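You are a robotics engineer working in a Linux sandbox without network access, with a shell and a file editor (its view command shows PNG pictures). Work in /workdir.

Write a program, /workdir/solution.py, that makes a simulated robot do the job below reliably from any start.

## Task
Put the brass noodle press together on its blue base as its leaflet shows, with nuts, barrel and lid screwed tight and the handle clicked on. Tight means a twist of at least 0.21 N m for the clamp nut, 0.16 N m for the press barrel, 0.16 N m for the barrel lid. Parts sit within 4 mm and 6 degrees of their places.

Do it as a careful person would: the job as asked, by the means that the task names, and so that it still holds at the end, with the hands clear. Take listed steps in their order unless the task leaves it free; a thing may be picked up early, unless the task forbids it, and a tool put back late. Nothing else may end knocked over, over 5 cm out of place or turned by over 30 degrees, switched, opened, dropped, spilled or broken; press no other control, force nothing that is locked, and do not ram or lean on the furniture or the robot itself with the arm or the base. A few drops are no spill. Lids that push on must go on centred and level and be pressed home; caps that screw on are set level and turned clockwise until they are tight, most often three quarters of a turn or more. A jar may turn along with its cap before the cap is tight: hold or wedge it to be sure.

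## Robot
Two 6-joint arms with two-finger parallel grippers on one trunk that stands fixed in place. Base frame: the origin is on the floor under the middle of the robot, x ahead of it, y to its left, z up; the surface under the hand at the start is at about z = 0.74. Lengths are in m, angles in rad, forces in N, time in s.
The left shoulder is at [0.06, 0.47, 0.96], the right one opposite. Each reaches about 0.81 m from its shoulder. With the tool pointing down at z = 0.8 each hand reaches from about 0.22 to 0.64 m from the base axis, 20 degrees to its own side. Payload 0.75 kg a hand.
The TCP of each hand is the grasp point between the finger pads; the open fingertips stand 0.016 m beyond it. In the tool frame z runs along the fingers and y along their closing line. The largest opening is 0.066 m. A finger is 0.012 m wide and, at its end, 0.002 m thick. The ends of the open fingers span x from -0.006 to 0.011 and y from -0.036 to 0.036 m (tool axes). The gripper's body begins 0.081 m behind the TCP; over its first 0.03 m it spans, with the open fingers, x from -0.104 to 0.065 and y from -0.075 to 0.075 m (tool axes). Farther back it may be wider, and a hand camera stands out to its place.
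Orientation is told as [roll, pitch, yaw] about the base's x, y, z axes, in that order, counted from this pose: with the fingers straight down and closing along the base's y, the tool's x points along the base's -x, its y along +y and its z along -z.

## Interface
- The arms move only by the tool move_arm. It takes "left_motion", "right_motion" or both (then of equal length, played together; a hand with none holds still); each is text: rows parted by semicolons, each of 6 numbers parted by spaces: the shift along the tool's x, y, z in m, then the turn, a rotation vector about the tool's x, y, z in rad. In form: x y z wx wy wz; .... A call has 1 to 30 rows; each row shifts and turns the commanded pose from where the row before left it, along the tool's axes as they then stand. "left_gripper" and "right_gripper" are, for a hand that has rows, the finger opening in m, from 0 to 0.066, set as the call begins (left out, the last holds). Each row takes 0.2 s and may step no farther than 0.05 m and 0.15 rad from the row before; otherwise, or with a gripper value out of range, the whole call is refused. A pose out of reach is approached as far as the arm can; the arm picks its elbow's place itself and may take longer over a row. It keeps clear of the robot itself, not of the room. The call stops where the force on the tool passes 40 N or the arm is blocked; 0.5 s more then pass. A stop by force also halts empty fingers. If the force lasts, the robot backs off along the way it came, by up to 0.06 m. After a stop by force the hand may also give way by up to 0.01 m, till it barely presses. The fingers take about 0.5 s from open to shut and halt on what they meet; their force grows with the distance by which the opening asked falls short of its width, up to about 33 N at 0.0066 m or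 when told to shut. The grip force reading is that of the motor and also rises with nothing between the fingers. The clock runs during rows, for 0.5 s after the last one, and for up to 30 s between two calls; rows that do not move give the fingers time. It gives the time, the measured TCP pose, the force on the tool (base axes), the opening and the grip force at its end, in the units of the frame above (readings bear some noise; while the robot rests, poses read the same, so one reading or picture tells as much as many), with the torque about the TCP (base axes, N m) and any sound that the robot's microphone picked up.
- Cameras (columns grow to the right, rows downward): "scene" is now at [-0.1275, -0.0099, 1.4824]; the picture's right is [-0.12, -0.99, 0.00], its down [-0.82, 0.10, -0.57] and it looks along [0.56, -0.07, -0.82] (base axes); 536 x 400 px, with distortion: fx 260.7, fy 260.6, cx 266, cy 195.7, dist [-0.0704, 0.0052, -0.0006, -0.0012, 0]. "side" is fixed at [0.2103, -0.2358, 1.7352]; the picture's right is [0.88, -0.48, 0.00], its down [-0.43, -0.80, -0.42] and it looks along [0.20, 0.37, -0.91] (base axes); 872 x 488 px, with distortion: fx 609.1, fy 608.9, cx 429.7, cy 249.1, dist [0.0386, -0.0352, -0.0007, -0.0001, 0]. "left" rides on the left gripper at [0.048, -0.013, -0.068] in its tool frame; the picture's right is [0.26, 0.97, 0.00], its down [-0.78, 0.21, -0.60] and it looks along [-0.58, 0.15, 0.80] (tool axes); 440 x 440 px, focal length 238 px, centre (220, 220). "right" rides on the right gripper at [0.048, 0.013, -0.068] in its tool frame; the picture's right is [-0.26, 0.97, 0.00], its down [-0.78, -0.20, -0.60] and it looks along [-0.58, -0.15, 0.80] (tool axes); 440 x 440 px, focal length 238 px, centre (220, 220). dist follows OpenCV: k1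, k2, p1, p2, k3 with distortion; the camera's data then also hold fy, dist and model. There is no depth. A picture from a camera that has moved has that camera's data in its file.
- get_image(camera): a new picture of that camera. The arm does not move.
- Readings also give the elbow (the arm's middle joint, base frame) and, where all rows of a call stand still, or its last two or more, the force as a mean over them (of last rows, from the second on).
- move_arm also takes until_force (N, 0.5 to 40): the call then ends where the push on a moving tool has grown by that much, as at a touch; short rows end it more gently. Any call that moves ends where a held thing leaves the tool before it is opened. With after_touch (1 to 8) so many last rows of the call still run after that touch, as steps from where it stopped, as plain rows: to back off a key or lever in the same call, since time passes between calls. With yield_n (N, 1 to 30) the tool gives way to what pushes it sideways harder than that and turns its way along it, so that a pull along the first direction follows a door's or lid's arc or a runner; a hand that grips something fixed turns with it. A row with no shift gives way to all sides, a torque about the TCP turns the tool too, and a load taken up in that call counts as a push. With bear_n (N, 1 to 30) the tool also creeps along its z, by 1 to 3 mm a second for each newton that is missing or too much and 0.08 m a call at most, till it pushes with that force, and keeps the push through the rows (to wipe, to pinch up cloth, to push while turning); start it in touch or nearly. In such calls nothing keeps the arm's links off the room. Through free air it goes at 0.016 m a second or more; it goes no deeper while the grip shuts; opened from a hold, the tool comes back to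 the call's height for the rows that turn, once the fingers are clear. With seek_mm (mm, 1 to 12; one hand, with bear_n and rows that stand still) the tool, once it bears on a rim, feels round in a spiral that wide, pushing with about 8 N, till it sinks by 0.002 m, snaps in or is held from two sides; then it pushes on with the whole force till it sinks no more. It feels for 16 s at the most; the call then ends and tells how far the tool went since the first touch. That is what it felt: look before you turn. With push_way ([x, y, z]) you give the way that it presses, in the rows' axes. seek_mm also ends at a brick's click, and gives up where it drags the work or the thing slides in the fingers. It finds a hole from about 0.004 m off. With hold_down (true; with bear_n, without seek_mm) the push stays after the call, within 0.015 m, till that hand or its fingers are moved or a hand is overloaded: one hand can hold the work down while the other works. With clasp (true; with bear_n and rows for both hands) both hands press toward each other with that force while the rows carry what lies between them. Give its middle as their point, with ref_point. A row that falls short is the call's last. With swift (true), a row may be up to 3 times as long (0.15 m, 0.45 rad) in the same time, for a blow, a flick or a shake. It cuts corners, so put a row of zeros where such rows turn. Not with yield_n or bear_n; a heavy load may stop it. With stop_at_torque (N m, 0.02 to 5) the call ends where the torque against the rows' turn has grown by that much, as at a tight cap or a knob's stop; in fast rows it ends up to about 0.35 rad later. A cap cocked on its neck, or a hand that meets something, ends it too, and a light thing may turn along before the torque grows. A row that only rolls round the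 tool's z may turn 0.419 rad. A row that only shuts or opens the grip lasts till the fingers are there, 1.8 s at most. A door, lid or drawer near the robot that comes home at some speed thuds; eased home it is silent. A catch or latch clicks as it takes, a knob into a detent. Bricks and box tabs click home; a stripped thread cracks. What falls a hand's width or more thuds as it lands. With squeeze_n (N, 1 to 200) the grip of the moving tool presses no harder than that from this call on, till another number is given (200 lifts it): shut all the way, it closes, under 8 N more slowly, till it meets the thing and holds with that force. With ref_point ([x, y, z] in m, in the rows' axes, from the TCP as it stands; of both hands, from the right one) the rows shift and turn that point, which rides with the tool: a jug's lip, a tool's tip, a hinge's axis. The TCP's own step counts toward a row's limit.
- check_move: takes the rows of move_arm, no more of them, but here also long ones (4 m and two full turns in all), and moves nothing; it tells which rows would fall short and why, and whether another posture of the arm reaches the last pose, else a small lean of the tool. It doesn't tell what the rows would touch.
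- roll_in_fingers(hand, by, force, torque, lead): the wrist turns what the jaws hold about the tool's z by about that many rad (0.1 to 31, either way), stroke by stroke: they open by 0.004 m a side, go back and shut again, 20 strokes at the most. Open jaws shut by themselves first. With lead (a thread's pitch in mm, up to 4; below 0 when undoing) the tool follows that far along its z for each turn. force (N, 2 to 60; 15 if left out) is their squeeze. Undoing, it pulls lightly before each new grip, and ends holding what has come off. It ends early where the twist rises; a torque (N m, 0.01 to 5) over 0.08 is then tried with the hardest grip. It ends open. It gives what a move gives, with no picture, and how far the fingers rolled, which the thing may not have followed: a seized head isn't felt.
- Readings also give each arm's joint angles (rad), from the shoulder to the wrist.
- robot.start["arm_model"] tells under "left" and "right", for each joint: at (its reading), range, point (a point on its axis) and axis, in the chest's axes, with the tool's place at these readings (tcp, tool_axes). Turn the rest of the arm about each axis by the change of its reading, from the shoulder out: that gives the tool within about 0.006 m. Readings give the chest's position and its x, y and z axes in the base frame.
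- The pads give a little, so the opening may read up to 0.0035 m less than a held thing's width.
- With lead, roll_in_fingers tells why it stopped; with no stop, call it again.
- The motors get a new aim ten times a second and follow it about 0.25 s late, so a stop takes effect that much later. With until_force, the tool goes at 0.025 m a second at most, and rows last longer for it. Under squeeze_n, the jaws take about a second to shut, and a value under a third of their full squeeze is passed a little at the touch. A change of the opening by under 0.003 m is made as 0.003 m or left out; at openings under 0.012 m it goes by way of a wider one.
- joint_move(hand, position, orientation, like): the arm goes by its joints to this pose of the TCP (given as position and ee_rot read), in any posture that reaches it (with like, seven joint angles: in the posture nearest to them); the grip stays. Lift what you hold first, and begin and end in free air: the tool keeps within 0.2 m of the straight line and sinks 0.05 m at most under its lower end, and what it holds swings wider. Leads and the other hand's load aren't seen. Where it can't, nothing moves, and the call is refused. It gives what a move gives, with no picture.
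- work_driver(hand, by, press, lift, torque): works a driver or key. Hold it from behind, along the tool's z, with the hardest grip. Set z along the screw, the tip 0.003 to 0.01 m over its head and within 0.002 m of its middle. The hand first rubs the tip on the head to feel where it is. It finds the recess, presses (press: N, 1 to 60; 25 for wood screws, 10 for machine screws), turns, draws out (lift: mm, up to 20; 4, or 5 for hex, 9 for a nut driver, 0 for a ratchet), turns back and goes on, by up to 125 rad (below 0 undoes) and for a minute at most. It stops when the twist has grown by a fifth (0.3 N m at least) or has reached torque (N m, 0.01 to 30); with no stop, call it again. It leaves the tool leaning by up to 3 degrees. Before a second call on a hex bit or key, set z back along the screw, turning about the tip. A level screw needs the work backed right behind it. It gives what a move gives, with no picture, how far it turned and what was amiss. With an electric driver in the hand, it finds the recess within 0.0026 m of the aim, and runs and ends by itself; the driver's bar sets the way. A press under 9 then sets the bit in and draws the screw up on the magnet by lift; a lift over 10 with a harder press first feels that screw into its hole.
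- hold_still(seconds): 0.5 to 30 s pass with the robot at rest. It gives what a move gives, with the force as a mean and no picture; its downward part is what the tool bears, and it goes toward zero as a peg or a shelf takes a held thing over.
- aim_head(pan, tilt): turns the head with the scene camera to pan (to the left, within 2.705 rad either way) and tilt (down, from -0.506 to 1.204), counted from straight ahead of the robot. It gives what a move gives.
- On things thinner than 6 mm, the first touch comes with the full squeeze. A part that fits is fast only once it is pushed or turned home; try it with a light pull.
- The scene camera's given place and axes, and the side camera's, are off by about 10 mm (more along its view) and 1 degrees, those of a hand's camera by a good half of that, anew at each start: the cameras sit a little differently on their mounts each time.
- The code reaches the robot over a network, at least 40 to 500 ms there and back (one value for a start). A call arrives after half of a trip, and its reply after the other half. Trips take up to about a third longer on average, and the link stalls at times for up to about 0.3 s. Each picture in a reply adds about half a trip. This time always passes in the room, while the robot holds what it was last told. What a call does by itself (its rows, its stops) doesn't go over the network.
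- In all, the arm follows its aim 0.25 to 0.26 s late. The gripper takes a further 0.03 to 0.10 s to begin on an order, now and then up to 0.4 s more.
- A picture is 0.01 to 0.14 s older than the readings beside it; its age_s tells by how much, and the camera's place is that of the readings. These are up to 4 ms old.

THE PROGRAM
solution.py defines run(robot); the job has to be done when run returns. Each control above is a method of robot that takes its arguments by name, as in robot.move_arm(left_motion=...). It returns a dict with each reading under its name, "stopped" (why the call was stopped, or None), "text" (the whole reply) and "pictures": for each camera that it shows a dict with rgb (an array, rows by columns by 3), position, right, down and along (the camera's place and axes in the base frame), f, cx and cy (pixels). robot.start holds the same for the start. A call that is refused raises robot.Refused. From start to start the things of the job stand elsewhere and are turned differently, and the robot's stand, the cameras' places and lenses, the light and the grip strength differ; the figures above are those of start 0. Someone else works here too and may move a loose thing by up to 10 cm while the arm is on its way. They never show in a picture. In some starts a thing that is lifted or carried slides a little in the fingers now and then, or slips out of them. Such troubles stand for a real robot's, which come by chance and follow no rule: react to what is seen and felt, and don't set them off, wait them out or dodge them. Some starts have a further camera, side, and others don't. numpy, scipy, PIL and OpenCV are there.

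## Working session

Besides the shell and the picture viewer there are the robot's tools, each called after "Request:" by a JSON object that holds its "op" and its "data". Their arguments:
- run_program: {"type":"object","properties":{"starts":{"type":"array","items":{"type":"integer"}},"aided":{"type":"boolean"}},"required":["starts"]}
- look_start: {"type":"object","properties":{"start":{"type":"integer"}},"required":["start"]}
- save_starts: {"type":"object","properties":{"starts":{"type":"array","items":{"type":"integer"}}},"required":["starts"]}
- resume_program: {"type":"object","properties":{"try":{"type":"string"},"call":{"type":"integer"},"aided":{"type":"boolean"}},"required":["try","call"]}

Start 0 reads:
time_s: 0.0
left_position: [0.3463, 0.2353, 1.0888]
left_ee_rot: [0.014, 0.016, -0.004]
left_contact_force: [0.1, -0.2, -0.6]
left_torque: [-0.03, -0.02, 0.01]
left_width: 0.066
left_grip_force: 0.0
left_joint angles: [0.688, 0.056, 0.0, 1.407, 0.0, 1.7, 0.682]
left_elbow: [0.1191, 0.4221, 1.2559]
right_position: [0.3422, -0.0828, 1.0196]
right_ee_rot: [-0.019, 0.014, 0.003]
right_contact_force: [0.1, -0.2, -0.8]
right_torque: [-0.03, -0.03, 0.03]
right_width: 0.066
right_grip_force: 0.0
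right_joint angles: [0.941, 0.45, 0.0, 1.07, 0.0, 1.646, 0.935]
right_elbow: [0.169, -0.321, 1.204]
chest position: [-0.0001, -0.0, 0.9599]
chest axes: [[1.0, 0.0, 0.0], [0.0, 1.0, 0.0], [0.0, 0.0, 1.0]]
head pan, tilt: [-0.124, 0.97]
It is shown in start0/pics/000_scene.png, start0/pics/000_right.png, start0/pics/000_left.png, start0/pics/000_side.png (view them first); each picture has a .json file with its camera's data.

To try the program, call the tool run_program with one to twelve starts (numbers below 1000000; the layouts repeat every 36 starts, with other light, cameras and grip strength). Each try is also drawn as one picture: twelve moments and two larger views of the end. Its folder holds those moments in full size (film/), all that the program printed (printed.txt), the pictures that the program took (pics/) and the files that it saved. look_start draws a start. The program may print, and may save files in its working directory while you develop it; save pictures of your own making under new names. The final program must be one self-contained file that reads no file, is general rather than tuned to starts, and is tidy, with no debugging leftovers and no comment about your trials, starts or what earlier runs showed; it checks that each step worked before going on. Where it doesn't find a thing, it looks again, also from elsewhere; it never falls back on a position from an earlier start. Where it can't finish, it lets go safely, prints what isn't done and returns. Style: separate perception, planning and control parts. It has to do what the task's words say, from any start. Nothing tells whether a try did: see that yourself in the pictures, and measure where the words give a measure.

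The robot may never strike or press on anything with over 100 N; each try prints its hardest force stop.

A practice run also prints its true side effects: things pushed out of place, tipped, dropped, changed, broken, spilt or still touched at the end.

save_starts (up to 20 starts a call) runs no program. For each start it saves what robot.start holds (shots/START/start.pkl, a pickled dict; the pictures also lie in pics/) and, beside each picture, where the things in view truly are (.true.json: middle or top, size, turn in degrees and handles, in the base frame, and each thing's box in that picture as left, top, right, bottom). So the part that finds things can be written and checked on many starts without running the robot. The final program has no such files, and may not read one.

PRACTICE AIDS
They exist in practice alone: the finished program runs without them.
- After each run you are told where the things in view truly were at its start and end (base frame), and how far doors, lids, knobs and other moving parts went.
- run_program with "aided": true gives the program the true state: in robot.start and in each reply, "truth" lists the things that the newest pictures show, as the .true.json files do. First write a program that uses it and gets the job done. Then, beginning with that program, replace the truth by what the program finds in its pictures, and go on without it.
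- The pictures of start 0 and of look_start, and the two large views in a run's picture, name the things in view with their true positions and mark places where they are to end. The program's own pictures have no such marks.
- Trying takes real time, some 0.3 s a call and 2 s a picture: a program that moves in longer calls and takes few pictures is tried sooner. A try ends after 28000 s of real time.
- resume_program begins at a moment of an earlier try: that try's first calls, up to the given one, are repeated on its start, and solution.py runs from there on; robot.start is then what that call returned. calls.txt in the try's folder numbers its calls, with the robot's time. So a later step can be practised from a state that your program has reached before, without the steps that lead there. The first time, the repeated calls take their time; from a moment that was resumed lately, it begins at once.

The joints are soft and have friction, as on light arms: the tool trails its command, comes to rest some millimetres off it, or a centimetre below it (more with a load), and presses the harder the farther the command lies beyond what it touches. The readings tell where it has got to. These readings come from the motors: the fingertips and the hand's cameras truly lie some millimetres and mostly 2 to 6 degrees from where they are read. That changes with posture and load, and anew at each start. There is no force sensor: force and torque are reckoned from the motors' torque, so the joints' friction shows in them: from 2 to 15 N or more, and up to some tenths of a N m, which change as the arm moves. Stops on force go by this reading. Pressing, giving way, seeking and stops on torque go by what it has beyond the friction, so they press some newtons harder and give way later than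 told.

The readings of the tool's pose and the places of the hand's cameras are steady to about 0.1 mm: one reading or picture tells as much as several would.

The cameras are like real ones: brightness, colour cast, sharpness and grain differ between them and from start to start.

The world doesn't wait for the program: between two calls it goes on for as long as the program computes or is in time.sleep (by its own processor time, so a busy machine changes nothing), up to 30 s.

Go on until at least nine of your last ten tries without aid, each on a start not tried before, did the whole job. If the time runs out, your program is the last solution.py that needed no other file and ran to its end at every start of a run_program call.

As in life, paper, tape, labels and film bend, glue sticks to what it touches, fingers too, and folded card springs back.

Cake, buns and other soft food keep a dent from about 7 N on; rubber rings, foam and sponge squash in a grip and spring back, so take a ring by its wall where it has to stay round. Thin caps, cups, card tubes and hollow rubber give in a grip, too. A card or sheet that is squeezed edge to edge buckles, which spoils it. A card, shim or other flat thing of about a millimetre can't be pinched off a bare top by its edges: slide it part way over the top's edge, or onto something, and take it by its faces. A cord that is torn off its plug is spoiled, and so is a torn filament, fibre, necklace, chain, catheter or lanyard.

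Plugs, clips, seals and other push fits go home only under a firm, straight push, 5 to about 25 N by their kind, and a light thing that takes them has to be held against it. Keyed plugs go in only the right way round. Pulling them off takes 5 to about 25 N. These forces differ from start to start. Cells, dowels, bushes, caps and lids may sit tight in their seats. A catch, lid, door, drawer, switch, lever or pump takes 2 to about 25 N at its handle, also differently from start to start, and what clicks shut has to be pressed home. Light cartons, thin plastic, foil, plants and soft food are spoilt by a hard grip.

```bash
cd /workdir; ls -laR . | head -50; cat start0/pics/*.json | head -100; nproc; free -g; python3 -c "import cv2, scipy, numpy; print(cv2.__version__, scipy.__version__, numpy.__version__)"; pip list 2>/dev/null
```

```text
.:
total 16
drwxr-xr-x  4 agent agent 4096 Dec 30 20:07 .
drwxr-xr-x 22 root  root  4096 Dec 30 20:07 ..
drwxr-xr-x  2 agent agent 4096 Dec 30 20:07 pics
drwxr-xr-x  3 agent agent 4096 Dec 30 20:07 start0

./pics:
total 8
drwxr-xr-x 2 agent agent 4096 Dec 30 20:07 .
drwxr-xr-x 4 agent agent 4096 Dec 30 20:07 ..

./start0:
total 12
drwxr-xr-x 3 agent agent 4096 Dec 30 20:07 .
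drwxr-xr-x 4 agent agent 4096 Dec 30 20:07 ..
drwxr-xr-x 2 agent agent 4096 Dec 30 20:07 pics

./start0/pics:
total 1576
drwxr-xr-x 2 agent agent   4096 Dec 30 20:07 .
drwxr-xr-x 3 agent agent   4096 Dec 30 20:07 ..
-rw-r--r-- 1 agent agent    194 Jan  1  1970 000_left.json
-rw-r--r-- 1 agent agent 332030 Jan  1  1970 000_left.png
-rw-r--r-- 1 agent agent    198 Jan  1  1970 000_right.json
-rw-r--r-- 1 agent agent 259326 Jan  1  1970 000_right.png
-rw-r--r-- 1 agent agent    281 Jan  1  1970 000_scene.json
-rw-r--r-- 1 agent agent 322666 Jan  1  1970 000_scene.png
-rw-r--r-- 1 agent agent    276 Jan  1  1970 000_side.json
-rw-r--r-- 1 agent agent 664968 Jan  1  1970 000_side.png
{"position": [0.2993, 0.2222, 1.1577], "right": [-0.2531, 0.9673, 0.0187], "down": [0.7865, 0.1945, 0.5861], "along": [0.5633, 0.163, -0.81], "f": 237.8, "cx": 220.0, "cy": 220.0, "age_s": 0.12}{"position": [0.2958, -0.069, 1.0878], "right": [0.2509, 0.9677, -0.0224], "down": [0.7864, -0.1903, 0.5877], "along": [0.5645, -0.165, -0.8088], "f": 237.8, "cx": 220.0, "cy": 220.0, "age_s": 0.11}{"position": [-0.1275, -0.0099, 1.4824], "right": [-0.1236, -0.9923, 0.0], "down": [-0.8184, 0.1019, -0.5655], "along": [0.5611, -0.0699, -0.8248], "f": 260.7, "cx": 266.0, "cy": 195.7, "fy": 260.6, "dist": [-0.0704, 0.0052, -0.0006, -0.0012, 0], "model": "radial", "age_s": 0.119}{"position": [0.2103, -0.2358, 1.7352], "right": [0.8796, -0.4756, 0.0], "down": [-0.4315, -0.7981, -0.4205], "along": [0.2, 0.3699, -0.9073], "f": 609.1, "cx": 429.7, "cy": 249.1, "fy": 608.9, "dist": [0.0386, -0.0352, -0.0007, -0.0001, 0], "model": "radial", "age_s": 0.116}2
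               total        used        free      shared  buff/cache   available
Mem:               3           0           3           0           0           3
Swap:              0           0           0
4.12.0 1.16.1 2.3.5
```

View /workdir/start0/pics/000_scene.png

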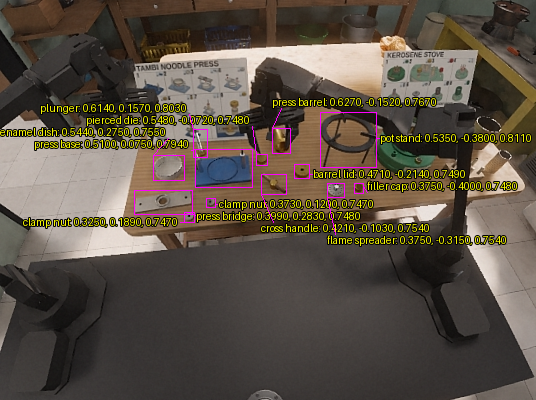

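View /workdir/start0/pics/000_side.png

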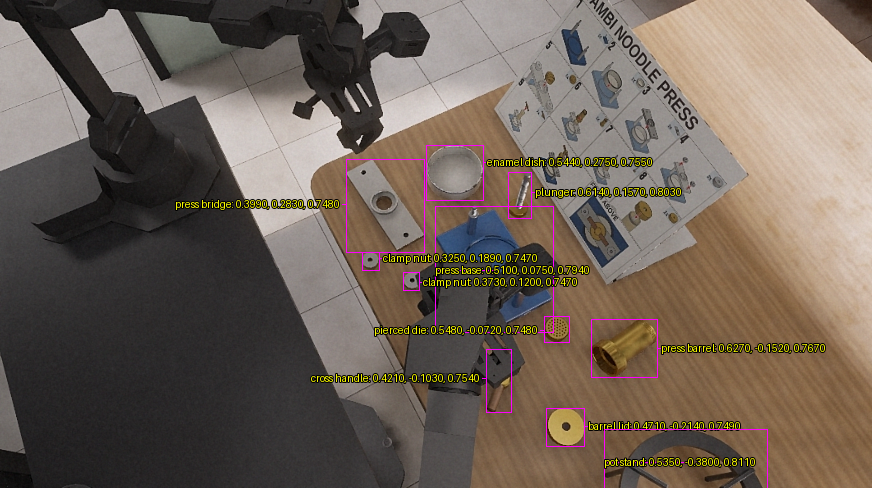

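View /workdir/start0/pics/000_left.png

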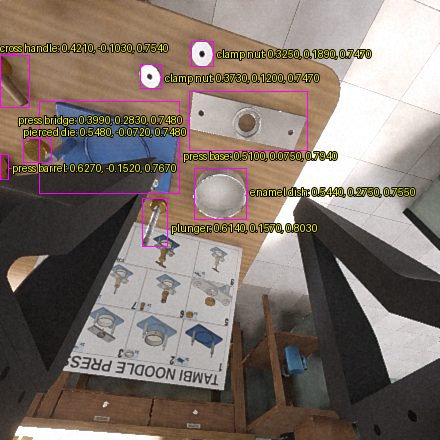

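View /workdir/start0/pics/000_right.png

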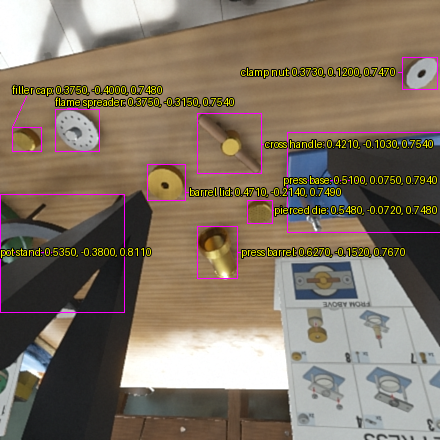

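Request:
{"op": "save_starts", "data": {"starts": [0,1,2,3,4,5,6,7,8,9,10,11,12,13,14,15,16,17,18,19]}}

```text
shots/0: start.pkl, pics/000_scene.true.json, pics/000_right.true.json, pics/000_left.true.json, pics/000_side.true.json
shots/1: start.pkl, pics/000_scene.true.json, pics/000_right.true.json, pics/000_left.true.json, pics/000_side.true.json
shots/2: start.pkl, pics/000_scene.true.json, pics/000_right.true.json, pics/000_left.true.json, pics/000_side.true.json
shots/3: start.pkl, pics/000_scene.true.json, pics/000_right.true.json, pics/000_left.true.json, pics/000_side.true.json
shots/4: start.pkl, pics/000_scene.true.json, pics/000_right.true.json, pics/000_left.true.json, pics/000_side.true.json
shots/5: start.pkl, pics/000_scene.true.json, pics/000_right.true.json, pics/000_left.true.json, pics/000_side.true.json
shots/6: start.pkl, pics/000_scene.true.json, pics/000_right.true.json, pics/000_left.true.json, pics/000_side.true.json
shots/7: start.pkl, pics/000_scene.true.json, pics/000_right.true.json, pics/000_left.true.json, pics/000_side.true.json
shots/8: start.pkl, pics/000_scene.true.json, pics/000_right.true.json, pics/000_left.true.json, pics/000_side.true.json
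shots/9: start.pkl, pics/000_scene.true.json, pics/000_right.true.json, pics/000_left.true.json, pics/000_side.true.json
shots/10: start.pkl, pics/000_scene.true.json, pics/000_right.true.json, pics/000_left.true.json, pics/000_side.true.json
shots/11: start.pkl, pics/000_scene.true.json, pics/000_right.true.json, pics/000_left.true.json, pics/000_side.true.json
shots/12: start.pkl, pics/000_scene.true.json, pics/000_right.true.json, pics/000_left.true.json, pics/000_side.true.json
shots/13: start.pkl, pics/000_scene.true.json, pics/000_right.true.json, pics/000_left.true.json, pics/000_side.true.json
shots/14: start.pkl, pics/000_scene.true.json, pics/000_right.true.json, pics/000_left.true.json, pics/000_side.true.json
shots/15: start.pkl, pics/000_scene.true.json, pics/000_right.true.json, pics/000_left.true.json, pics/000_side.true.json
shots/16: start.pkl, pics/000_scene.true.json, pics/000_right.true.json, pics/000_left.true.json, pics/000_side.true.json
shots/17: start.pkl, pics/000_scene.true.json, pics/000_right.true.json, pics/000_left.true.json, pics/000_side.true.json
shots/18: start.pkl, pics/000_scene.true.json, pics/000_right.true.json, pics/000_left.true.json, pics/000_side.true.json
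shots/19: start.pkl, pics/000_scene.true.json, pics/000_right.true.json, pics/000_left.true.json, pics/000_side.true.json
```

Request:
{"op": "look_start", "data": {"start": 1}}

```text
time_s: 0.0
left_position: [0.3034, 0.1833, 1.0767]
left_ee_rot: [0.016, 0.014, -0.004]
left_contact_force: [0.8, -0.4, 0.3]
left_torque: [0.05, 0.0, -0.02]
left_width: 0.066
left_grip_force: 0.1
left_joint angles: [0.867, 0.072, 0.0, 1.426, 0.0, 1.665, 0.862]
left_elbow: [0.1119, 0.4079, 1.2551]
right_position: [0.3453, -0.0661, 0.9944]
right_ee_rot: [-0.019, 0.014, 0.007]
right_contact_force: [0.7, -0.1, -0.1]
right_torque: [0.04, 0.03, -0.03]
right_width: 0.066
right_grip_force: 0.0
right_joint angles: [0.955, 0.515, 0.0, 1.049, 0.0, 1.602, 0.948]
right_elbow: [0.1748, -0.307, 1.192]
chest position: [0.0002, -0.0, 0.9599]
chest axes: [[1.0, 0.0, 0.0], [0.0, 1.0, 0.0], [0.0, 0.0, 1.0]]
head pan, tilt: [0.307, 0.92]
pictures: runs/002_start1/pics/000_scene.png, runs/002_start1/pics/000_right.png, runs/002_start1/pics/000_left.png, runs/002_start1/pics/000_side.png
```

Request:
{"op": "save_starts", "data": {"starts": [20,21,22,23,24,25,26,27,28,29,30,31,32,33,34,35]}}

```text
shots/20: start.pkl, pics/000_scene.true.json, pics/000_right.true.json, pics/000_left.true.json, pics/000_side.true.json
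shots/21: start.pkl, pics/000_scene.true.json, pics/000_right.true.json, pics/000_left.true.json, pics/000_side.true.json
shots/22: start.pkl, pics/000_scene.true.json, pics/000_right.true.json, pics/000_left.true.json, pics/000_side.true.json
shots/23: start.pkl, pics/000_scene.true.json, pics/000_right.true.json, pics/000_left.true.json, pics/000_side.true.json
shots/24: start.pkl, pics/000_scene.true.json, pics/000_right.true.json, pics/000_left.true.json, pics/000_side.true.json
shots/25: start.pkl, pics/000_scene.true.json, pics/000_right.true.json, pics/000_left.true.json, pics/000_side.true.json
shots/26: start.pkl, pics/000_scene.true.json, pics/000_right.true.json, pics/000_left.true.json, pics/000_side.true.json
shots/27: start.pkl, pics/000_scene.true.json, pics/000_right.true.json, pics/000_left.true.json, pics/000_side.true.json
shots/28: start.pkl, pics/000_scene.true.json, pics/000_right.true.json, pics/000_left.true.json, pics/000_side.true.json
shots/29: start.pkl, pics/000_scene.true.json, pics/000_right.true.json, pics/000_left.true.json, pics/000_side.true.json
shots/30: start.pkl, pics/000_scene.true.json, pics/000_right.true.json, pics/000_left.true.json, pics/000_side.true.json
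shots/31: start.pkl, pics/000_scene.true.json, pics/000_right.true.json, pics/000_left.true.json, pics/000_side.true.json
shots/32: start.pkl, pics/000_scene.true.json, pics/000_right.true.json, pics/000_left.true.json, pics/000_side.true.json
shots/33: start.pkl, pics/000_scene.true.json, pics/000_right.true.json, pics/000_left.true.json, pics/000_side.true.json
shots/34: start.pkl, pics/000_scene.true.json, pics/000_right.true.json, pics/000_left.true.json, pics/000_side.true.json
shots/35: start.pkl, pics/000_scene.true.json, pics/000_right.true.json, pics/000_left.true.json, pics/000_side.true.json
```

```bash
cd /workdir; ls shots/0 shots/0/pics; cat shots/0/pics/000_scene.true.json; python3 -c "
import pickle,pprint
s=pickle.load(open('shots/0/start.pkl','rb'))
for k,v in s.items():
    if k=='pictures':
        for c,p in v.items(): print(c,{a:(b if a!='rgb' else b.shape) for a,b in p.items()})
    else: pprint.pprint({k:v},width=200)
"
```

```text
shots/0:
pics
start.pkl

shots/0/pics:
000_left.json
000_left.png
000_left.true.json
000_right.json
000_right.png
000_right.true.json
000_scene.json
000_scene.png
000_scene.true.json
000_side.json
000_side.png
000_side.true.json
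{"time_s": 0.0, "things": [{"name": "press base", "centre": [0.51, 0.075, 0.794], "size": [0.2, 0.124, 0.109], "yaw": -90.0, "tilt": 0, "foot_top_z": [0.74, 0.849], "box": [195, 149, 252, 187]}, {"name": "enamel dish", "centre": [0.544, 0.275, 0.755], "size": [0.104, 0.104, 0.03], "yaw": 25.0, "tilt": 0, "foot_top_z": [0.74, 0.77], "box": [153, 155, 184, 180]}, {"name": "press bridge", "centre": [0.399, 0.283, 0.748], "size": [0.19, 0.058, 0.017], "yaw": 94.0, "tilt": 0, "foot_top_z": [0.74, 0.757], "box": [134, 190, 192, 214]}, {"name": "pierced die", "centre": [0.548, -0.072, 0.748], "size": [0.041, 0.041, 0.016], "yaw": -66.0, "tilt": 0, "foot_top_z": [0.74, 0.756], "box": [256, 154, 267, 165]}, {"name": "plunger", "centre": [0.614, 0.157, 0.803], "size": [0.035, 0.035, 0.126], "yaw": -152.0, "tilt": 0, "foot_top_z": [0.74, 0.866], "box": [193, 129, 207, 157]}, {"name": "clamp nut", "centre": [0.373, 0.12, 0.747], "size": [0.03, 0.03, 0.015], "yaw": -152.0, "tilt": 0, "foot_top_z": [0.74, 0.755], "box": [206, 198, 215, 207]}, {"name": "clamp nut", "centre": [0.325, 0.189, 0.747], "size": [0.03, 0.03, 0.015], "yaw": -168.0, "tilt": 0, "foot_top_z": [0.74, 0.755], "box": [184, 212, 194, 222]}, {"name": "press barrel", "centre": [0.627, -0.152, 0.767], "size": [0.06, 0.06, 0.095], "yaw": 6.0, "tilt": 96, "foot_top_z": [0.732, 0.801], "box": [272, 128, 290, 153]}, {"name": "barrel lid", "centre": [0.471, -0.214, 0.749], "size": [0.056, 0.056, 0.019], "yaw": 130.0, "tilt": 0, "foot_top_z": [0.74, 0.759], "box": [294, 164, 309, 178]}, {"name": "cross handle", "centre": [0.421, -0.103, 0.754], "size": [0.11, 0.028, 0.028], "yaw": -141.0, "tilt": 0, "foot_top_z": [0.74, 0.768], "box": [261, 174, 286, 194]}, {"name": "flame spreader", "centre": [0.375, -0.315, 0.754], "size":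 [0.058, 0.058, 0.028], "yaw": -90.0, "tilt": 0, "foot_top_z": [0.74, 0.768], "box": [327, 183, 344, 197]}, {"name": "pot stand", "centre": [0.535, -0.38, 0.811], "size": [0.194, 0.194, 0.143], "yaw": -90.0, "tilt": 0, "foot_top_z": [0.74, 0.883], "box": [320, 112, 376, 167]}, {"name": "filler cap", "centre": [0.375, -0.4, 0.748], "size": [0.03, 0.03, 0.016], "yaw": 90.0, "tilt": 0, "foot_top_z": [0.74, 0.756], "box": [354, 183, 363, 193]}]}{'stopped': None}
{'text': 'time_s: 0.0\n'
         'left_position: [0.3463, 0.2353, 1.0888]\n'
         'left_ee_rot: [0.014, 0.016, -0.004]\n'
         'left_contact_force: [0.1, -0.2, -0.6]\n'
         'left_torque: [-0.03, -0.02, 0.01]\n'
         'left_width: 0.066\n'
         'left_grip_force: 0.0\n'
         'left_joint angles: [0.688, 0.056, 0.0, 1.407, 0.0, 1.7, 0.682]\n'
         'left_elbow: [0.1191, 0.4221, 1.2559]\n'
         'right_position: [0.3422, -0.0828, 1.0196]\n'
         'right_ee_rot: [-0.019, 0.014, 0.003]\n'
         'right_contact_force: [0.1, -0.2, -0.8]\n'
         'right_torque: [-0.03, -0.03, 0.03]\n'
         'right_width: 0.066\n'
         'right_grip_force: 0.0\n'
         'right_joint angles: [0.941, 0.45, 0.0, 1.07, 0.0, 1.646, 0.935]\n'
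         'right_elbow: [0.169, -0.321, 1.204]\n'
         'chest position: [-0.0001, -0.0, 0.9599]\n'
         'chest axes: [[1.0, 0.0, 0.0], [0.0, 1.0, 0.0], [0.0, 0.0, 1.0]]\n'
         'head pan, tilt: [-0.124, 0.97]'}
{'time_s': 0.0}
{'left_position': [0.3463, 0.2353, 1.0888]}
{'left_ee_rot': [0.014, 0.016, -0.004]}
{'left_contact_force': [0.1, -0.2, -0.6]}
{'left_torque': [-0.03, -0.02, 0.01]}
{'left_width': 0.066}
{'left_grip_force': 0.0}
{'left_joint angles': [0.688, 0.056, 0.0, 1.407, 0.0, 1.7, 0.682]}
{'left_elbow': [0.1191, 0.4221, 1.2559]}
{'right_position': [0.3422, -0.0828, 1.0196]}
{'right_ee_rot': [-0.019, 0.014, 0.003]}
{'right_contact_force': [0.1, -0.2, -0.8]}
{'right_torque': [-0.03, -0.03, 0.03]}
{'right_width': 0.066}
{'right_grip_force': 0.0}
{'right_joint angles': [0.941, 0.45, 0.0, 1.07, 0.0, 1.646, 0.935]}
{'right_elbow': [0.169, -0.321, 1.204]}
{'chest position': [-0.0001, -0.0, 0.9599]}
{'chest axes': [[1.0, 0.0, 0.0], [0.0, 1.0, 0.0], [0.0, 0.0, 1.0]]}
{'head pan, tilt': [-0.124, 0.97]}
scene {'position': array([-0.1275, -0.0099,  1.4824]), 'right': array([-0.1236, -0.9923,  0.    ]), 'down': array([-0.8184,  0.1019, -0.5655]), 'along': array([ 0.5611, -0.0699, -0.8248]), 'f': 260.7, 'cx': 266.0, 'cy': 195.7, 'fy': 260.6, 'dist': array([-0.0704,  0.0052, -0.0006, -0.0012,  0.    ]), 'model': 'radial', 'age_s': 0.119, 'rgb': (400, 536, 3)}
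right {'position': array([ 0.2958, -0.069 ,  1.0878]), 'right': array([ 0.2509,  0.9677, -0.0224]), 'down': array([ 0.7864, -0.1903,  0.5877]), 'along': array([ 0.5645, -0.165 , -0.8088]), 'f': 237.8, 'cx': 220.0, 'cy': 220.0, 'age_s': 0.11, 'rgb': (440, 440, 3)}
left {'position': array([0.2993, 0.2222, 1.1577]), 'right': array([-0.2531,  0.9673,  0.0187]), 'down': array([0.7865, 0.1945, 0.5861]), 'along': array([ 0.5633,  0.163 , -0.81  ]), 'f': 237.8, 'cx': 220.0, 'cy': 220.0, 'age_s': 0.12, 'rgb': (440, 440, 3)}
side {'position': array([ 0.2103, -0.2358,  1.7352]), 'right': array([ 0.8796, -0.4756,  0.    ]), 'down': array([-0.4315, -0.7981, -0.4205]), 'along': array([ 0.2   ,  0.3699, -0.9073]), 'f': 609.1, 'cx': 429.7, 'cy': 249.1, 'fy': 608.9, 'dist': array([ 0.0386, -0.0352, -0.0007, -0.0001,  0.    ]), 'model': 'radial', 'age_s': 0.116, 'rgb': (488, 872, 3)}
{'arm_model': {'left': {'at': [0.68696, 0.05568, 0.0, 1.40708, -0.00052, 1.70047, 0.6826],
                        'axis': [[0.0, 0.0, -1.0], [0.6342, 0.7732, 0.0], [0.0, 0.0, 0.0], [0.6342, 0.7732, 0.0], [-0.7686, 0.6305, -0.1079], [0.6342, 0.7732, 0.0006], [0.0163, -0.0141, 0.9998]],
                        'point': [[0.06, 0.47, -0.0481], [0.06, 0.47, 0.0], [0.06, 0.47, 0.0], [0.1189, 0.4217, 0.2962], [0.2726, 0.2956, 0.3178], [0.3495, 0.2325, 0.3286], [0.3478, 0.234, 0.2239]],
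                        'range': [[-3.05433, 3.05433], [-1.81514, 1.22173], [0.0, 0.0], [0.03491, 3.10669], [-3.05433, 3.05433], [-1.8326, 2.19911], [-3.05433, 3.05433]],
                        'slides': [False, False, False, False, False, False, False],
                        'tcp': [0.3463, 0.2354, 0.1289],
                        'tool_axes': [[-0.9999, 0.0034, 0.0155], [0.0037, 0.9999, 0.014], [-0.0155, 0.0141, -0.9998]]},
               'right': {'at': [0.94091, 0.45099, 0.0, 1.06936, 0.00052, 1.64567, 0.93585],
                         'axis': [[0.0, 0.0, 1.0], [-0.8081, 0.5891, 0.0], [0.0, 0.0, 0.0], [-0.8081, 0.5891, 0.0], [0.5883, 0.8071, 0.0504], [-0.8081, 0.589, 0.0005], [-0.0147, -0.0194, -0.9997]],
                         'point': [[0.06, -0.47, -0.048],
                                   [0.06, -0.47, 0.0],
                                   [0.06, -0.47, 0.0],
                                   [0.1686, -0.321, 0.244],
                                   [0.2863, -0.1596, 0.2541],
                                   [0.3451, -0.0789, 0.2592],
                                   [0.3435, -0.0809, 0.1545]],
                         'range': [[-3.05433, 3.05433], [-1.81514, 1.22173], [0.0, 0.0], [0.03491, 3.10669], [-3.05433, 3.05433], [-1.8326, 2.19911], [-3.05433, 3.05433]],
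                         'slides': [False, False, False, False, False, False, False],
                         'tcp': [0.3422, -0.0828, 0.0595],
                         'tool_axes': [[-0.9999, -0.0041, 0.014], [-0.0044, 0.9998, -0.0193], [-0.014, -0.0194, -0.9997]]}}}
```

```bash
cd /workdir; mkdir -p tools; cat > tools/ls_starts.py <<'E'
import json,pickle,glob
for s in range(36):
    d={}
    for f in glob.glob(f'shots/{s}/pics/*.true.json'):
        for t in json.load(open(f))['things']:
            d[(t['name'],tuple(t['centre']))]=t
    st=pickle.load(open(f'shots/{s}/start.pkl','rb'))
    print('==',s,list(st['pictures']),st['head pan, tilt'],st['chest position'],st['left_position'],st['right_position'], st['pictures']['left']['f'],st['pictures']['right']['f'],st['pictures']['scene']['f'])
    for k in sorted(d):
        t=d[k]; print('   ',t['name'],t['centre'],t['size'],t['yaw'],t['tilt'],t['foot_top_z'])
E
python3 tools/ls_starts.py > starts.txt; head -130 starts.txt; grep == starts.txt
```

```text
== 0 ['scene', 'right', 'left', 'side'] [-0.124, 0.97] [-0.0001, -0.0, 0.9599] [0.3463, 0.2353, 1.0888] [0.3422, -0.0828, 1.0196] 237.8 237.8 260.7
    barrel lid [0.471, -0.214, 0.749] [0.056, 0.056, 0.019] 130.0 0 [0.74, 0.759]
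    clamp nut [0.325, 0.189, 0.747] [0.03, 0.03, 0.015] -168.0 0 [0.74, 0.755]
    clamp nut [0.373, 0.12, 0.747] [0.03, 0.03, 0.015] -152.0 0 [0.74, 0.755]
    cross handle [0.421, -0.103, 0.754] [0.11, 0.028, 0.028] -141.0 0 [0.74, 0.768]
    enamel dish [0.544, 0.275, 0.755] [0.104, 0.104, 0.03] 25.0 0 [0.74, 0.77]
    filler cap [0.375, -0.4, 0.748] [0.03, 0.03, 0.016] 90.0 0 [0.74, 0.756]
    flame spreader [0.375, -0.315, 0.754] [0.058, 0.058, 0.028] -90.0 0 [0.74, 0.768]
    pierced die [0.548, -0.072, 0.748] [0.041, 0.041, 0.016] -66.0 0 [0.74, 0.756]
    plunger [0.614, 0.157, 0.803] [0.035, 0.035, 0.126] -152.0 0 [0.74, 0.866]
    pot stand [0.535, -0.38, 0.811] [0.194, 0.194, 0.143] -90.0 0 [0.74, 0.883]
    press barrel [0.627, -0.152, 0.767] [0.06, 0.06, 0.095] 6.0 96 [0.732, 0.801]
    press base [0.51, 0.075, 0.794] [0.2, 0.124, 0.109] -90.0 0 [0.74, 0.849]
    press bridge [0.399, 0.283, 0.748] [0.19, 0.058, 0.017] 94.0 0 [0.74, 0.757]
== 1 ['scene', 'right', 'left', 'side'] [0.307, 0.92] [0.0002, -0.0, 0.9599] [0.3034, 0.1833, 1.0767] [0.3453, -0.0661, 0.9944] 237.8 237.8 264.6
    barrel lid [0.575, 0.097, 0.749] [0.056, 0.056, 0.019] -165.0 0 [0.74, 0.759]
    clamp nut [0.322, 0.159, 0.747] [0.03, 0.03, 0.015] -31.0 0 [0.74, 0.755]
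    clamp nut [0.491, -0.088, 0.747] [0.03, 0.03, 0.015] -87.0 0 [0.74, 0.755]
    cross handle [0.269, -0.049, 0.754] [0.11, 0.028, 0.028] 34.0 0 [0.74, 0.768]
    enamel dish [0.481, 0.328, 0.755] [0.104, 0.104, 0.03] 4.0 0 [0.74, 0.77]
    filler cap [0.325, -0.4, 0.748] [0.03, 0.03, 0.016] 90.0 0 [0.74, 0.756]
    flame spreader [0.325, -0.315, 0.754] [0.058, 0.058, 0.028] -90.0 0 [0.74, 0.768]
    pierced die [0.393, -0.122, 0.748] [0.041, 0.041, 0.016] -48.0 0 [0.74, 0.756]
    plunger [0.447, -0.195, 0.803] [0.035, 0.035, 0.126] 178.0 0 [0.74, 0.866]
    pot stand [0.485, -0.38, 0.811] [0.194, 0.194, 0.143] -90.0 0 [0.74, 0.883]
    press barrel [0.559, -0.184, 0.767] [0.06, 0.06, 0.095] -82.0 96 [0.732, 0.801]
    press base [0.46, 0.075, 0.794] [0.2, 0.124, 0.109] -90.0 0 [0.74, 0.849]
    press bridge [0.337, 0.299, 0.748] [0.19, 0.058, 0.017] 109.0 0 [0.74, 0.757]
== 2 ['scene', 'right', 'left', 'side'] [-0.005, 0.874] [0.0003, -0.0001, 0.96] [0.3785, 0.1771, 0.9973] [0.3466, -0.6905, 0.9853] 237.8 237.8 305.1
    barrel lid [0.394, 0.006, 0.749] [0.056, 0.056, 0.019] -33.0 0 [0.74, 0.759]
    clamp nut [0.288, -0.076, 0.747] [0.03, 0.03, 0.015] 86.0 0 [0.74, 0.755]
    clamp nut [0.338, 0.092, 0.747] [0.03, 0.03, 0.015] -75.0 0 [0.74, 0.755]
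    cross handle [0.391, -0.104, 0.754] [0.11, 0.028, 0.028] 21.0 0 [0.74, 0.768]
    enamel dish [0.493, 0.315, 0.755] [0.104, 0.104, 0.03] 120.0 0 [0.74, 0.77]
    filler cap [0.325, -0.4, 0.748] [0.03, 0.03, 0.016] 90.0 0 [0.74, 0.756]
    flame spreader [0.325, -0.315, 0.754] [0.058, 0.058, 0.028] -90.0 0 [0.74, 0.768]
    pierced die [0.618, -0.214, 0.748] [0.041, 0.041, 0.016] -164.0 0 [0.74, 0.756]
    plunger [0.52, -0.228, 0.803] [0.035, 0.035, 0.126] -81.0 0 [0.74, 0.866]
    pot stand [0.485, -0.38, 0.811] [0.194, 0.194, 0.143] -90.0 0 [0.74, 0.883]
    press barrel [0.542, -0.106, 0.767] [0.06, 0.06, 0.095] -141.0 96 [0.732, 0.801]
    press base [0.534, 0.121, 0.794] [0.2, 0.124, 0.109] -91.0 0 [0.74, 0.849]
    press bridge [0.34, 0.301, 0.748] [0.19, 0.058, 0.017] -70.0 0 [0.74, 0.757]
    press leaflet [0.756, 0.053, 0.873] [0.42, 0.193, 0.265] -80.0 0 [0.74, 1.005]
    stove tank [0.46, -0.625, 0.798] [0.216, 0.216, 0.116] -90.0 0 [0.74, 0.856]
    wick knob [0.325, -0.475, 0.749] [0.027, 0.027, 0.018] 90.0 0 [0.74, 0.758]
== 3 ['scene', 'right', 'left', 'side'] [-0.22, 0.967] [-0.0001, 0.0001, 0.96] [0.3456, 0.0724, 1.0229] [0.4179, -0.3702, 1.0569] 237.8 237.8 291.0
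    barrel lid [0.607, -0.3, 0.749] [0.056, 0.056, 0.019] 73.0 0 [0.74, 0.759]
    clamp nut [0.291, -0.116, 0.747] [0.03, 0.03, 0.015] 33.0 0 [0.74, 0.755]
    clamp nut [0.332, -0.028, 0.747] [0.03, 0.03, 0.015] 130.0 0 [0.74, 0.755]
    cross handle [0.309, -0.213, 0.754] [0.11, 0.028, 0.028] -142.0 0 [0.74, 0.768]
    enamel dish [0.546, 0.109, 0.755] [0.104, 0.104, 0.03] 1.0 0 [0.74, 0.77]
    filler cap [0.325, -0.5, 0.748] [0.03, 0.03, 0.016] 90.0 0 [0.74, 0.756]
    flame spreader [0.325, -0.415, 0.754] [0.058, 0.058, 0.028] -90.0 0 [0.74, 0.768]
    pierced die [0.58, -0.096, 0.748] [0.041, 0.041, 0.016] -49.0 0 [0.74, 0.756]
    plunger [0.372, -0.298, 0.803] [0.035, 0.035, 0.126] 16.0 0 [0.74, 0.866]
    pot stand [0.485, -0.48, 0.811] [0.194, 0.194, 0.143] -90.0 0 [0.74, 0.883]
    press barrel [0.501, -0.288, 0.767] [0.06, 0.06, 0.095] -15.0 96 [0.732, 0.801]
    press base [0.459, -0.093, 0.794] [0.2, 0.124, 0.109] -87.0 0 [0.74, 0.849]
    press bridge [0.357, 0.153, 0.748] [0.19, 0.058, 0.017] -68.0 0 [0.74, 0.757]
    wick knob [0.325, -0.575, 0.749] [0.027, 0.027, 0.018] 90.0 0 [0.74, 0.758]
== 4 ['scene', 'right', 'left', 'side'] [0.077, 0.862] [0.0, -0.0001, 0.96] [0.2808, 0.0707, 1.0602] [0.287, -0.207, 1.1175] 237.8 237.8 315.6
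    barrel lid [0.574, -0.12, 0.749] [0.056, 0.056, 0.019] 62.0 0 [0.74, 0.759]
    clamp nut [0.333, -0.154, 0.747] [0.03, 0.03, 0.015] -167.0 0 [0.74, 0.755]
    clamp nut [0.594, 0.092, 0.747] [0.03, 0.03, 0.015] -148.0 0 [0.74, 0.755]
    cross handle [0.32, -0.221, 0.754] [0.11, 0.028, 0.028] -176.0 0 [0.74, 0.768]
    enamel dish [0.531, 0.249, 0.755] [0.104, 0.104, 0.03] -25.0 0 [0.74, 0.77]
    filler cap [0.325, -0.45, 0.748] [0.03, 0.03, 0.016] 90.0 0 [0.74, 0.756]
    flame spreader [0.325, -0.365, 0.754] [0.058, 0.058, 0.028] -90.0 0 [0.74, 0.768]
    pierced die [0.42, -0.179, 0.748] [0.041, 0.041, 0.016] -7.0 0 [0.74, 0.756]
    plunger [0.341, -0.296, 0.803] [0.035, 0.035, 0.126] -87.0 0 [0.74, 0.866]
    pot stand [0.485, -0.43, 0.811] [0.194, 0.194, 0.143] -90.0 0 [0.74, 0.883]
    press barrel [0.612, -0.237, 0.767] [0.06, 0.06, 0.095] -151.0 96 [0.732, 0.801]
    press base [0.419, 0.006, 0.794] [0.2, 0.124, 0.109] -83.0 0 [0.74, 0.849]
    press bridge [0.351, 0.239, 0.748] [0.19, 0.058, 0.017] 71.0 0 [0.74, 0.757]
== 5 ['scene', 'right', 'left', 'side'] [0.072, 0.744] [-0.0001, 0.0001, 0.9599] [0.2748, 0.0929, 1.0759] [0.3133, -0.1648, 1.0712] 237.8 237.8 292.7
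    barrel lid [0.395, -0.183, 0.749] [0.056, 0.056, 0.019] 1.0 0 [0.74, 0.759]
    clamp nut [0.404, -0.004, 0.747] [0.03, 0.03, 0.015] 165.0 0 [0.74, 0.755]
    clamp nut [0.44, 0.097, 0.747] [0.03, 0.03, 0.015] -129.0 0 [0.74, 0.755]
    cross handle [0.486, -0.102, 0.754] [0.11, 0.028, 0.028] 164.0 0 [0.74, 0.768]
    enamel dish [0.554, 0.278, 0.755] [0.104, 0.104, 0.03] -100.0 0 [0.74, 0.77]
    filler cap [0.375, -0.45, 0.748] [0.03, 0.03, 0.016] 90.0 0 [0.74, 0.756]
    flame spreader [0.375, -0.365, 0.754] [0.058, 0.058, 0.028] -90.0 0 [0.74, 0.768]
    pierced die [0.557, -0.272, 0.748] [0.041, 0.041, 0.016] -128.0 0 [0.74, 0.756]
    plunger [0.662, -0.287, 0.803] [0.035, 0.035, 0.126] 36.0 0 [0.74, 0.866]
    pot stand [0.535, -0.43, 0.811] [0.194, 0.194, 0.143] -90.0 0 [0.74, 0.883]
    press barrel [0.627, -0.186, 0.767] [0.06, 0.06, 0.095] -176.0 96 [0.732, 0.801]
    press base [0.566, 0.066, 0.794] [0.2, 0.124, 0.109] -99.0 0 [0.74, 0.849]
    press bridge [0.386, 0.235, 0.748] [0.19, 0.058, 0.017] -70.0 0 [0.74, 0.757]
== 6 ['scene', 'right', 'left', 'side'] [-0.08, 1.021] [0.0001, -0.0001, 0.9601] [0.2705, 0.104, 1.0664] [0.3332, -0.1155, 1.0186] 237.8 237.8 274.0
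    barrel lid [0.446, -0.224, 0.749] [0.056, 0.056, 0.019] 173.0 0 [0.74, 0.759]
    clamp nut [0.339, 0.097, 0.747] [0.03, 0.03, 0.015] -45.0 0 [0.74, 0.755]
    clamp nut [0.418, -0.11, 0.747] [0.03, 0.03, 0.015] -20.0 0 [0.74, 0.755]
    cross handle [0.343, -0.01, 0.754] [0.11, 0.028, 0.028] -92.0 0 [0.74, 0.768]
    enamel dish [0.511, 0.294, 0.755] [0.104, 0.104, 0.03] -3.0 0 [0.74, 0.77]
    filler cap [0.325, -0.4, 0.748] [0.03, 0.03, 0.016] 90.0 0 [0.74, 0.756]
    flame spreader [0.325, -0.315, 0.754] [0.058, 0.058, 0.028] -90.0 0 [0.74, 0.768]
    pierced die [0.302, -0.181, 0.748] [0.041, 0.041, 0.016] -109.0 0 [0.74, 0.756]
    plunger [0.618, -0.109, 0.803] [0.035, 0.035, 0.126] 30.0 0 [0.74, 0.866]
    pot stand [0.485, -0.38, 0.811] [0.194, 0.194, 0.143] -90.0 0 [0.74, 0.883]
    press barrel [0.524, -0.124, 0.767] [0.06, 0.06, 0.095] -36.0 96 [0.732, 0.801]
    press base [0.469, 0.074, 0.794] [0.2, 0.124, 0.109] -90.0 0 [0.74, 0.849]
    press bridge [0.324, 0.297, 0.748] [0.19, 0.058, 0.017] -82.0 0 [0.74, 0.757]
    wick knob [0.325, -0.475, 0.749] [0.027, 0.027, 0.018] 90.0 0 [0.74, 0.758]
== 7 ['scene', 'right', 'left', 'side'] [-0.012, 0.86] [0.0001, -0.0002, 0.9597] [0.3464, 0.0668, 0.9955] [0.3265, -0.2604, 1.1096] 237.8 237.8 313.0
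    barrel lid [0.561, -0.342, 0.749] [0.056, 0.056, 0.019] 14.0 0 [0.74, 0.759]
    clamp nut [0.403, -0.054, 0.747] [0.03, 0.03, 0.015] 29.0 0 [0.74, 0.755]
    clamp nut [0.674, -0.282, 0.747] [0.03, 0.03, 0.015] -171.0 0 [0.74, 0.755]
    cross handle [0.465, -0.334, 0.754] [0.11, 0.028, 0.028] 101.0 0 [0.74, 0.768]
    enamel dish [0.568, 0.177, 0.755] [0.104, 0.104, 0.03] 67.0 0 [0.74, 0.77]
    flame spreader [0.425, -0.465, 0.754] [0.058, 0.058, 0.028] -90.0 0 [0.74, 0.768]
    pierced die [0.386, -0.206, 0.748] [0.041, 0.041, 0.016] 103.0 0 [0.74, 0.756]
    plunger [0.538, -0.231, 0.803] [0.035, 0.035, 0.126] -32.0 0 [0.74, 0.866]
    pot stand [0.585, -0.53, 0.811] [0.194, 0.194, 0.143] -90.0 0 [0.74, 0.883]
    press barrel [0.642, -0.205, 0.787] [0.06, 0.06, 0.095] -69.0 0 [0.74, 0.835]
    press base [0.585, -0.044, 0.794] [0.2, 0.124, 0.109] 95.0 0 [0.74, 0.849]
    press bridge [0.425, 0.142, 0.748] [0.19, 0.058, 0.017] -106.0 0 [0.74, 0.757]
== 8 ['scene', 'right', 'left', 'side'] [0.262, 0.726] [0.0002, -0.0001, 0.9599] [0.3435, 0.0819, 1.0231] [0.3547, -0.2204, 1.0729] 237.8 237.8 260.3
    barrel lid [0.401, -0.25, 0.749] [0.056, 0.056, 0.019] -13.0 0 [0.74, 0.759]
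    clamp nut [0.354, 0.03, 0.747] [0.03, 0.03, 0.015] -124.0 0 [0.74, 0.755]
    clamp nut [0.509, -0.212, 0.747] [0.03, 0.03, 0.015] 126.0 0 [0.74, 0.755]
    cross handle [0.333, -0.11, 0.754] [0.11, 0.028, 0.028] -111.0 0 [0.74, 0.768]
    enamel dish [0.564, 0.25, 0.755] [0.104, 0.104, 0.03] 99.0 0 [0.74, 0.77]
    filler cap [0.375, -0.5, 0.748] [0.03, 0.03, 0.016] 90.0 0 [0.74, 0.756]
    flame spreader [0.375, -0.415, 0.754] [0.058, 0.058, 0.028] -90.0 0 [0.74, 0.768]
    pierced die [0.596, -0.288, 0.748] [0.041, 0.041, 0.016] 160.0 0 [0.74, 0.756]
    plunger [0.649, -0.166, 0.803] [0.035, 0.035, 0.126] -75.0 0 [0.74, 0.866]
    pot stand [0.535, -0.48, 0.811] [0.194, 0.194, 0.143] -90.0 0 [0.74, 0.883]
    press barrel [0.627, 0.036, 0.767] [0.06, 0.06, 0.095] -76.0 96 [0.732, 0.801]
    press base [0.497, -0.054, 0.794] [0.2, 0.124, 0.109] -84.0 0 [0.74, 0.849]
    press bridge [0.399, 0.185, 0.748] [0.19, 0.058, 0.017] -137.0 0 [0.74, 0.757]
== 0 ['scene', 'right', 'left', 'side'] [-0.124, 0.97] [-0.0001, -0.0, 0.9599] [0.3463, 0.2353, 1.0888] [0.3422, -0.0828, 1.0196] 237.8 237.8 260.7
== 1 ['scene', 'right', 'left', 'side'] [0.307, 0.92] [0.0002, -0.0, 0.9599] [0.3034, 0.1833, 1.0767] [0.3453, -0.0661, 0.9944] 237.8 237.8 264.6
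== 2 ['scene', 'right', 'left', 'side'] [-0.005, 0.874] [0.0003, -0.0001, 0.96] [0.3785, 0.1771, 0.9973] [0.3466, -0.6905, 0.9853] 237.8 237.8 305.1
== 3 ['scene', 'right', 'left', 'side'] [-0.22, 0.967] [-0.0001, 0.0001, 0.96] [0.3456, 0.0724, 1.0229] [0.4179, -0.3702, 1.0569] 237.8 237.8 291.0
== 4 ['scene', 'right', 'left', 'side'] [0.077, 0.862] [0.0, -0.0001, 0.96] [0.2808, 0.0707, 1.0602] [0.287, -0.207, 1.1175] 237.8 237.8 315.6
== 5 ['scene', 'right', 'left', 'side'] [0.072, 0.744] [-0.0001, 0.0001, 0.9599] [0.2748, 0.0929, 1.0759] [0.3133, -0.1648, 1.0712] 237.8 237.8 292.7
== 6 ['scene', 'right', 'left', 'side'] [-0.08, 1.021] [0.0001, -0.0001, 0.9601] [0.2705, 0.104, 1.0664] [0.3332, -0.1155, 1.0186] 237.8 237.8 274.0
== 7 ['scene', 'right', 'left', 'side'] [-0.012, 0.86] [0.0001, -0.0002, 0.9597] [0.3464, 0.0668, 0.9955] [0.3265, -0.2604, 1.1096] 237.8 237.8 313.0
== 8 ['scene', 'right', 'left', 'side'] [0.262, 0.726] [0.0002, -0.0001, 0.9599] [0.3435, 0.0819, 1.0231] [0.3547, -0.2204, 1.0729] 237.8 237.8 260.3
== 9 ['scene', 'right', 'left', 'side'] [0.052, 1.014] [-0.0002, 0.0, 0.96] [0.3269, 0.135, 0.997] [0.2722, -0.0967, 1.0802] 237.8 237.8 270.6
== 10 ['scene', 'right', 'left', 'side'] [0.082, 0.927] [-0.0001, 0.0001, 0.9601] [0.3477, 0.0592, 1.0295] [0.3058, -0.1772, 1.0877] 237.8 237.8 300.2
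== 11 ['scene', 'right', 'left', 'side'] [0.351, 1.047] [0.0002, -0.0, 0.96] [0.3312, 0.1228, 1.0258] [0.3334, -0.1138, 0.9957] 237.8 237.8 305.2
== 12 ['scene', 'right', 'left', 'side'] [-0.124, 1.052] [-0.0001, -0.0001, 0.96] [0.35, 0.0417, 0.9957] [0.3214, -0.3265, 1.0649] 237.8 237.8 270.9
== 13 ['scene', 'right', 'left', 'side'] [0.08, 0.838] [-0.0001, -0.0001, 0.96] [0.4168, 0.3619, 1.0571] [0.3435, -0.0786, 1.0295] 237.8 237.8 297.4
== 14 ['scene', 'right', 'left', 'side'] [0.049, 0.77] [-0.0001, 0.0002, 0.9601] [0.262, 0.124, 1.0732] [0.3218, -0.145, 0.9959] 237.8 237.8 313.4
== 15 ['scene', 'right', 'left', 'side'] [0.023, 0.867] [0.0001, -0.0001, 0.9601] [0.3133, 0.1661, 1.0886] [0.2745, -0.0908, 1.0705] 237.8 237.8 289.4
== 16 ['scene', 'right', 'left', 'side'] [0.014, 1.018] [-0.0, -0.0002, 0.96] [0.2841, 0.0548, 1.0647] [0.379, -0.3115, 1.0756] 237.8 237.8 289.8
== 17 ['scene', 'right', 'left', 'side'] [0.077, 0.913] [-0.0001, -0.0001, 0.96] [0.3305, 0.1259, 1.0505] [0.3765, -0.1792, 0.9968] 237.8 237.8 312.5
== 18 ['scene', 'right', 'left', 'side'] [-0.017, 0.876] [0.0001, -0.0001, 0.9601] [0.3488, 0.054, 0.9956] [0.4217, -0.2908, 1.0433] 237.8 237.8 305.8
== 19 ['scene', 'right', 'left', 'side'] [-0.113, 0.99] [-0.0, 0.0, 0.96] [0.3501, 0.0445, 0.9951] [0.303, -0.1825, 1.1072] 237.8 237.8 299.5
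== 20 ['scene', 'right', 'left', 'side'] [0.269, 0.857] [-0.0001, 0.0001, 0.9601] [0.3319, 0.1213, 1.0458] [0.325, -0.1388, 1.0531] 237.8 237.8 296.7
== 21 ['scene', 'right', 'left', 'side'] [0.147, 0.986] [0.0001, -0.0001, 0.96] [0.3183, 0.1547, 1.0376] [0.3285, -0.1291, 1.0239] 237.8 237.8 257.1
== 22 ['scene', 'right', 'left', 'side'] [0.264, 0.833] [-0.0002, -0.0, 0.9598] [0.3057, 0.1789, 1.0605] [0.3276, -0.131, 1.0216] 237.8 237.8 271.3
== 23 ['scene', 'right', 'left', 'side'] [0.012, 1.038] [-0.0001, 0.0001, 0.96] [0.2656, 0.1166, 1.0644] [0.3257, -0.1364, 0.9977] 237.8 237.8 318.1
== 24 ['scene', 'right', 'left', 'side'] [-0.082, 0.766] [0.0001, 0.0001, 0.96] [0.3349, 0.1125, 1.0427] [0.3489, -0.2304, 1.0301] 237.8 237.8 292.1
== 25 ['scene', 'right', 'left', 'side'] [-0.058, 1.0] [-0.0, -0.0001, 0.9599] [0.3427, 0.2396, 1.0525] [0.345, -0.0683, 0.9951] 237.8 237.8 259.8
== 26 ['scene', 'right', 'left', 'side'] [-0.124, 1.033] [-0.0001, 0.0001, 0.9599] [0.3557, 0.2198, 1.0555] [0.3296, -0.1274, 0.9967] 237.8 237.8 296.7
== 27 ['scene', 'right', 'left', 'side'] [-0.065, 1.051] [0.0001, 0.0, 0.9601] [0.2783, 0.0809, 1.0466] [0.3015, -0.1846, 1.1223] 237.8 237.8 312.1
== 28 ['scene', 'right', 'left', 'side'] [0.152, 0.915] [0.0002, 0.0002, 0.96] [0.3007, 0.1875, 1.0904] [0.3259, -0.1349, 0.9966] 237.8 237.8 288.4
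== 29 ['scene', 'right', 'left', 'side'] [0.019, 1.114] [0.0001, -0.0, 0.9601] [0.3213, 0.1482, 1.0406] [0.3291, -0.1278, 1.0518] 237.8 237.8 254.9
== 30 ['scene', 'right', 'left', 'side'] [-0.202, 1.126] [-0.0001, 0.0001, 0.9602] [0.3163, 0.1578, 1.0716] [0.3335, -0.1125, 1.0169] 237.8 237.8 251.9
== 31 ['scene', 'right', 'left', 'side'] [0.037, 0.836] [0.0001, -0.0, 0.9601] [0.3211, 0.1489, 1.0504] [0.3337, -0.1135, 0.9961] 237.8 237.8 300.1
== 32 ['scene', 'right', 'left', 'side'] [0.042, 1.056] [-0.0, 0.0001, 0.96] [0.3527, 0.0002, 0.994] [0.4548, -0.3859, 1.0476] 237.8 237.8 252.6
== 33 ['scene', 'right', 'left', 'side'] [0.042, 0.803] [-0.0001, -0.0, 0.9598] [0.346, 0.0675, 1.0238] [0.3735, -0.3239, 1.093] 237.8 237.8 302.4
== 34 ['scene', 'right', 'left', 'side'] [0.023, 0.89] [0.0001, -0.0001, 0.96] [0.339, 0.0986, 0.996] [0.3294, -0.2578, 1.0766] 237.8 237.8 270.9
== 35 ['scene', 'right', 'left', 'side'] [-0.173, 0.876] [-0.0001, -0.0002, 0.9599] [0.2654, 0.1174, 1.0861] [0.3362, -0.1064, 1.033] 237.8 237.8 257.7
```

```bash
cd /workdir; cat > tools/mont.py <<'E'
import sys,cv2,numpy as np
def mont(files,out,cols,scale=1.0,label=True):
    ims=[cv2.imread(f) if isinstance(f,str) else f for f in files]
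    h=max(i.shape[0] for i in ims); w=max(i.shape[1] for i in ims)
    rows=(len(ims)+cols-1)//cols
    M=np.zeros((rows*h,cols*w,3),np.uint8)
    for k,i in enumerate(ims):
        i=i.copy()
        if label and isinstance(files[k],str): cv2.putText(i,'/'.join(files[k].split('/')[-3:])[-40:],(2,12),0,0.4,(0,255,255),1)
        M[k//cols*h:k//cols*h+i.shape[0],k%cols*w:k%cols*w+i.shape[1]]=i
    if scale!=1: M=cv2.resize(M,None,fx=scale,fy=scale,interpolation=cv2.INTER_CUBIC if scale>1 else cv2.INTER_AREA)
    cv2.imwrite(out,M)
if __name__=='__main__':
    mont(sys.argv[4:],sys.argv[1],int(sys.argv[2]),float(sys.argv[3]))
E
mkdir -p v; python3 tools/mont.py v/m.png 3 1 $(for i in 0 1 2 3 4 5 6 7 8; do echo shots/$i/pics/000_scene.png; done)
```

```text
(no output)
```

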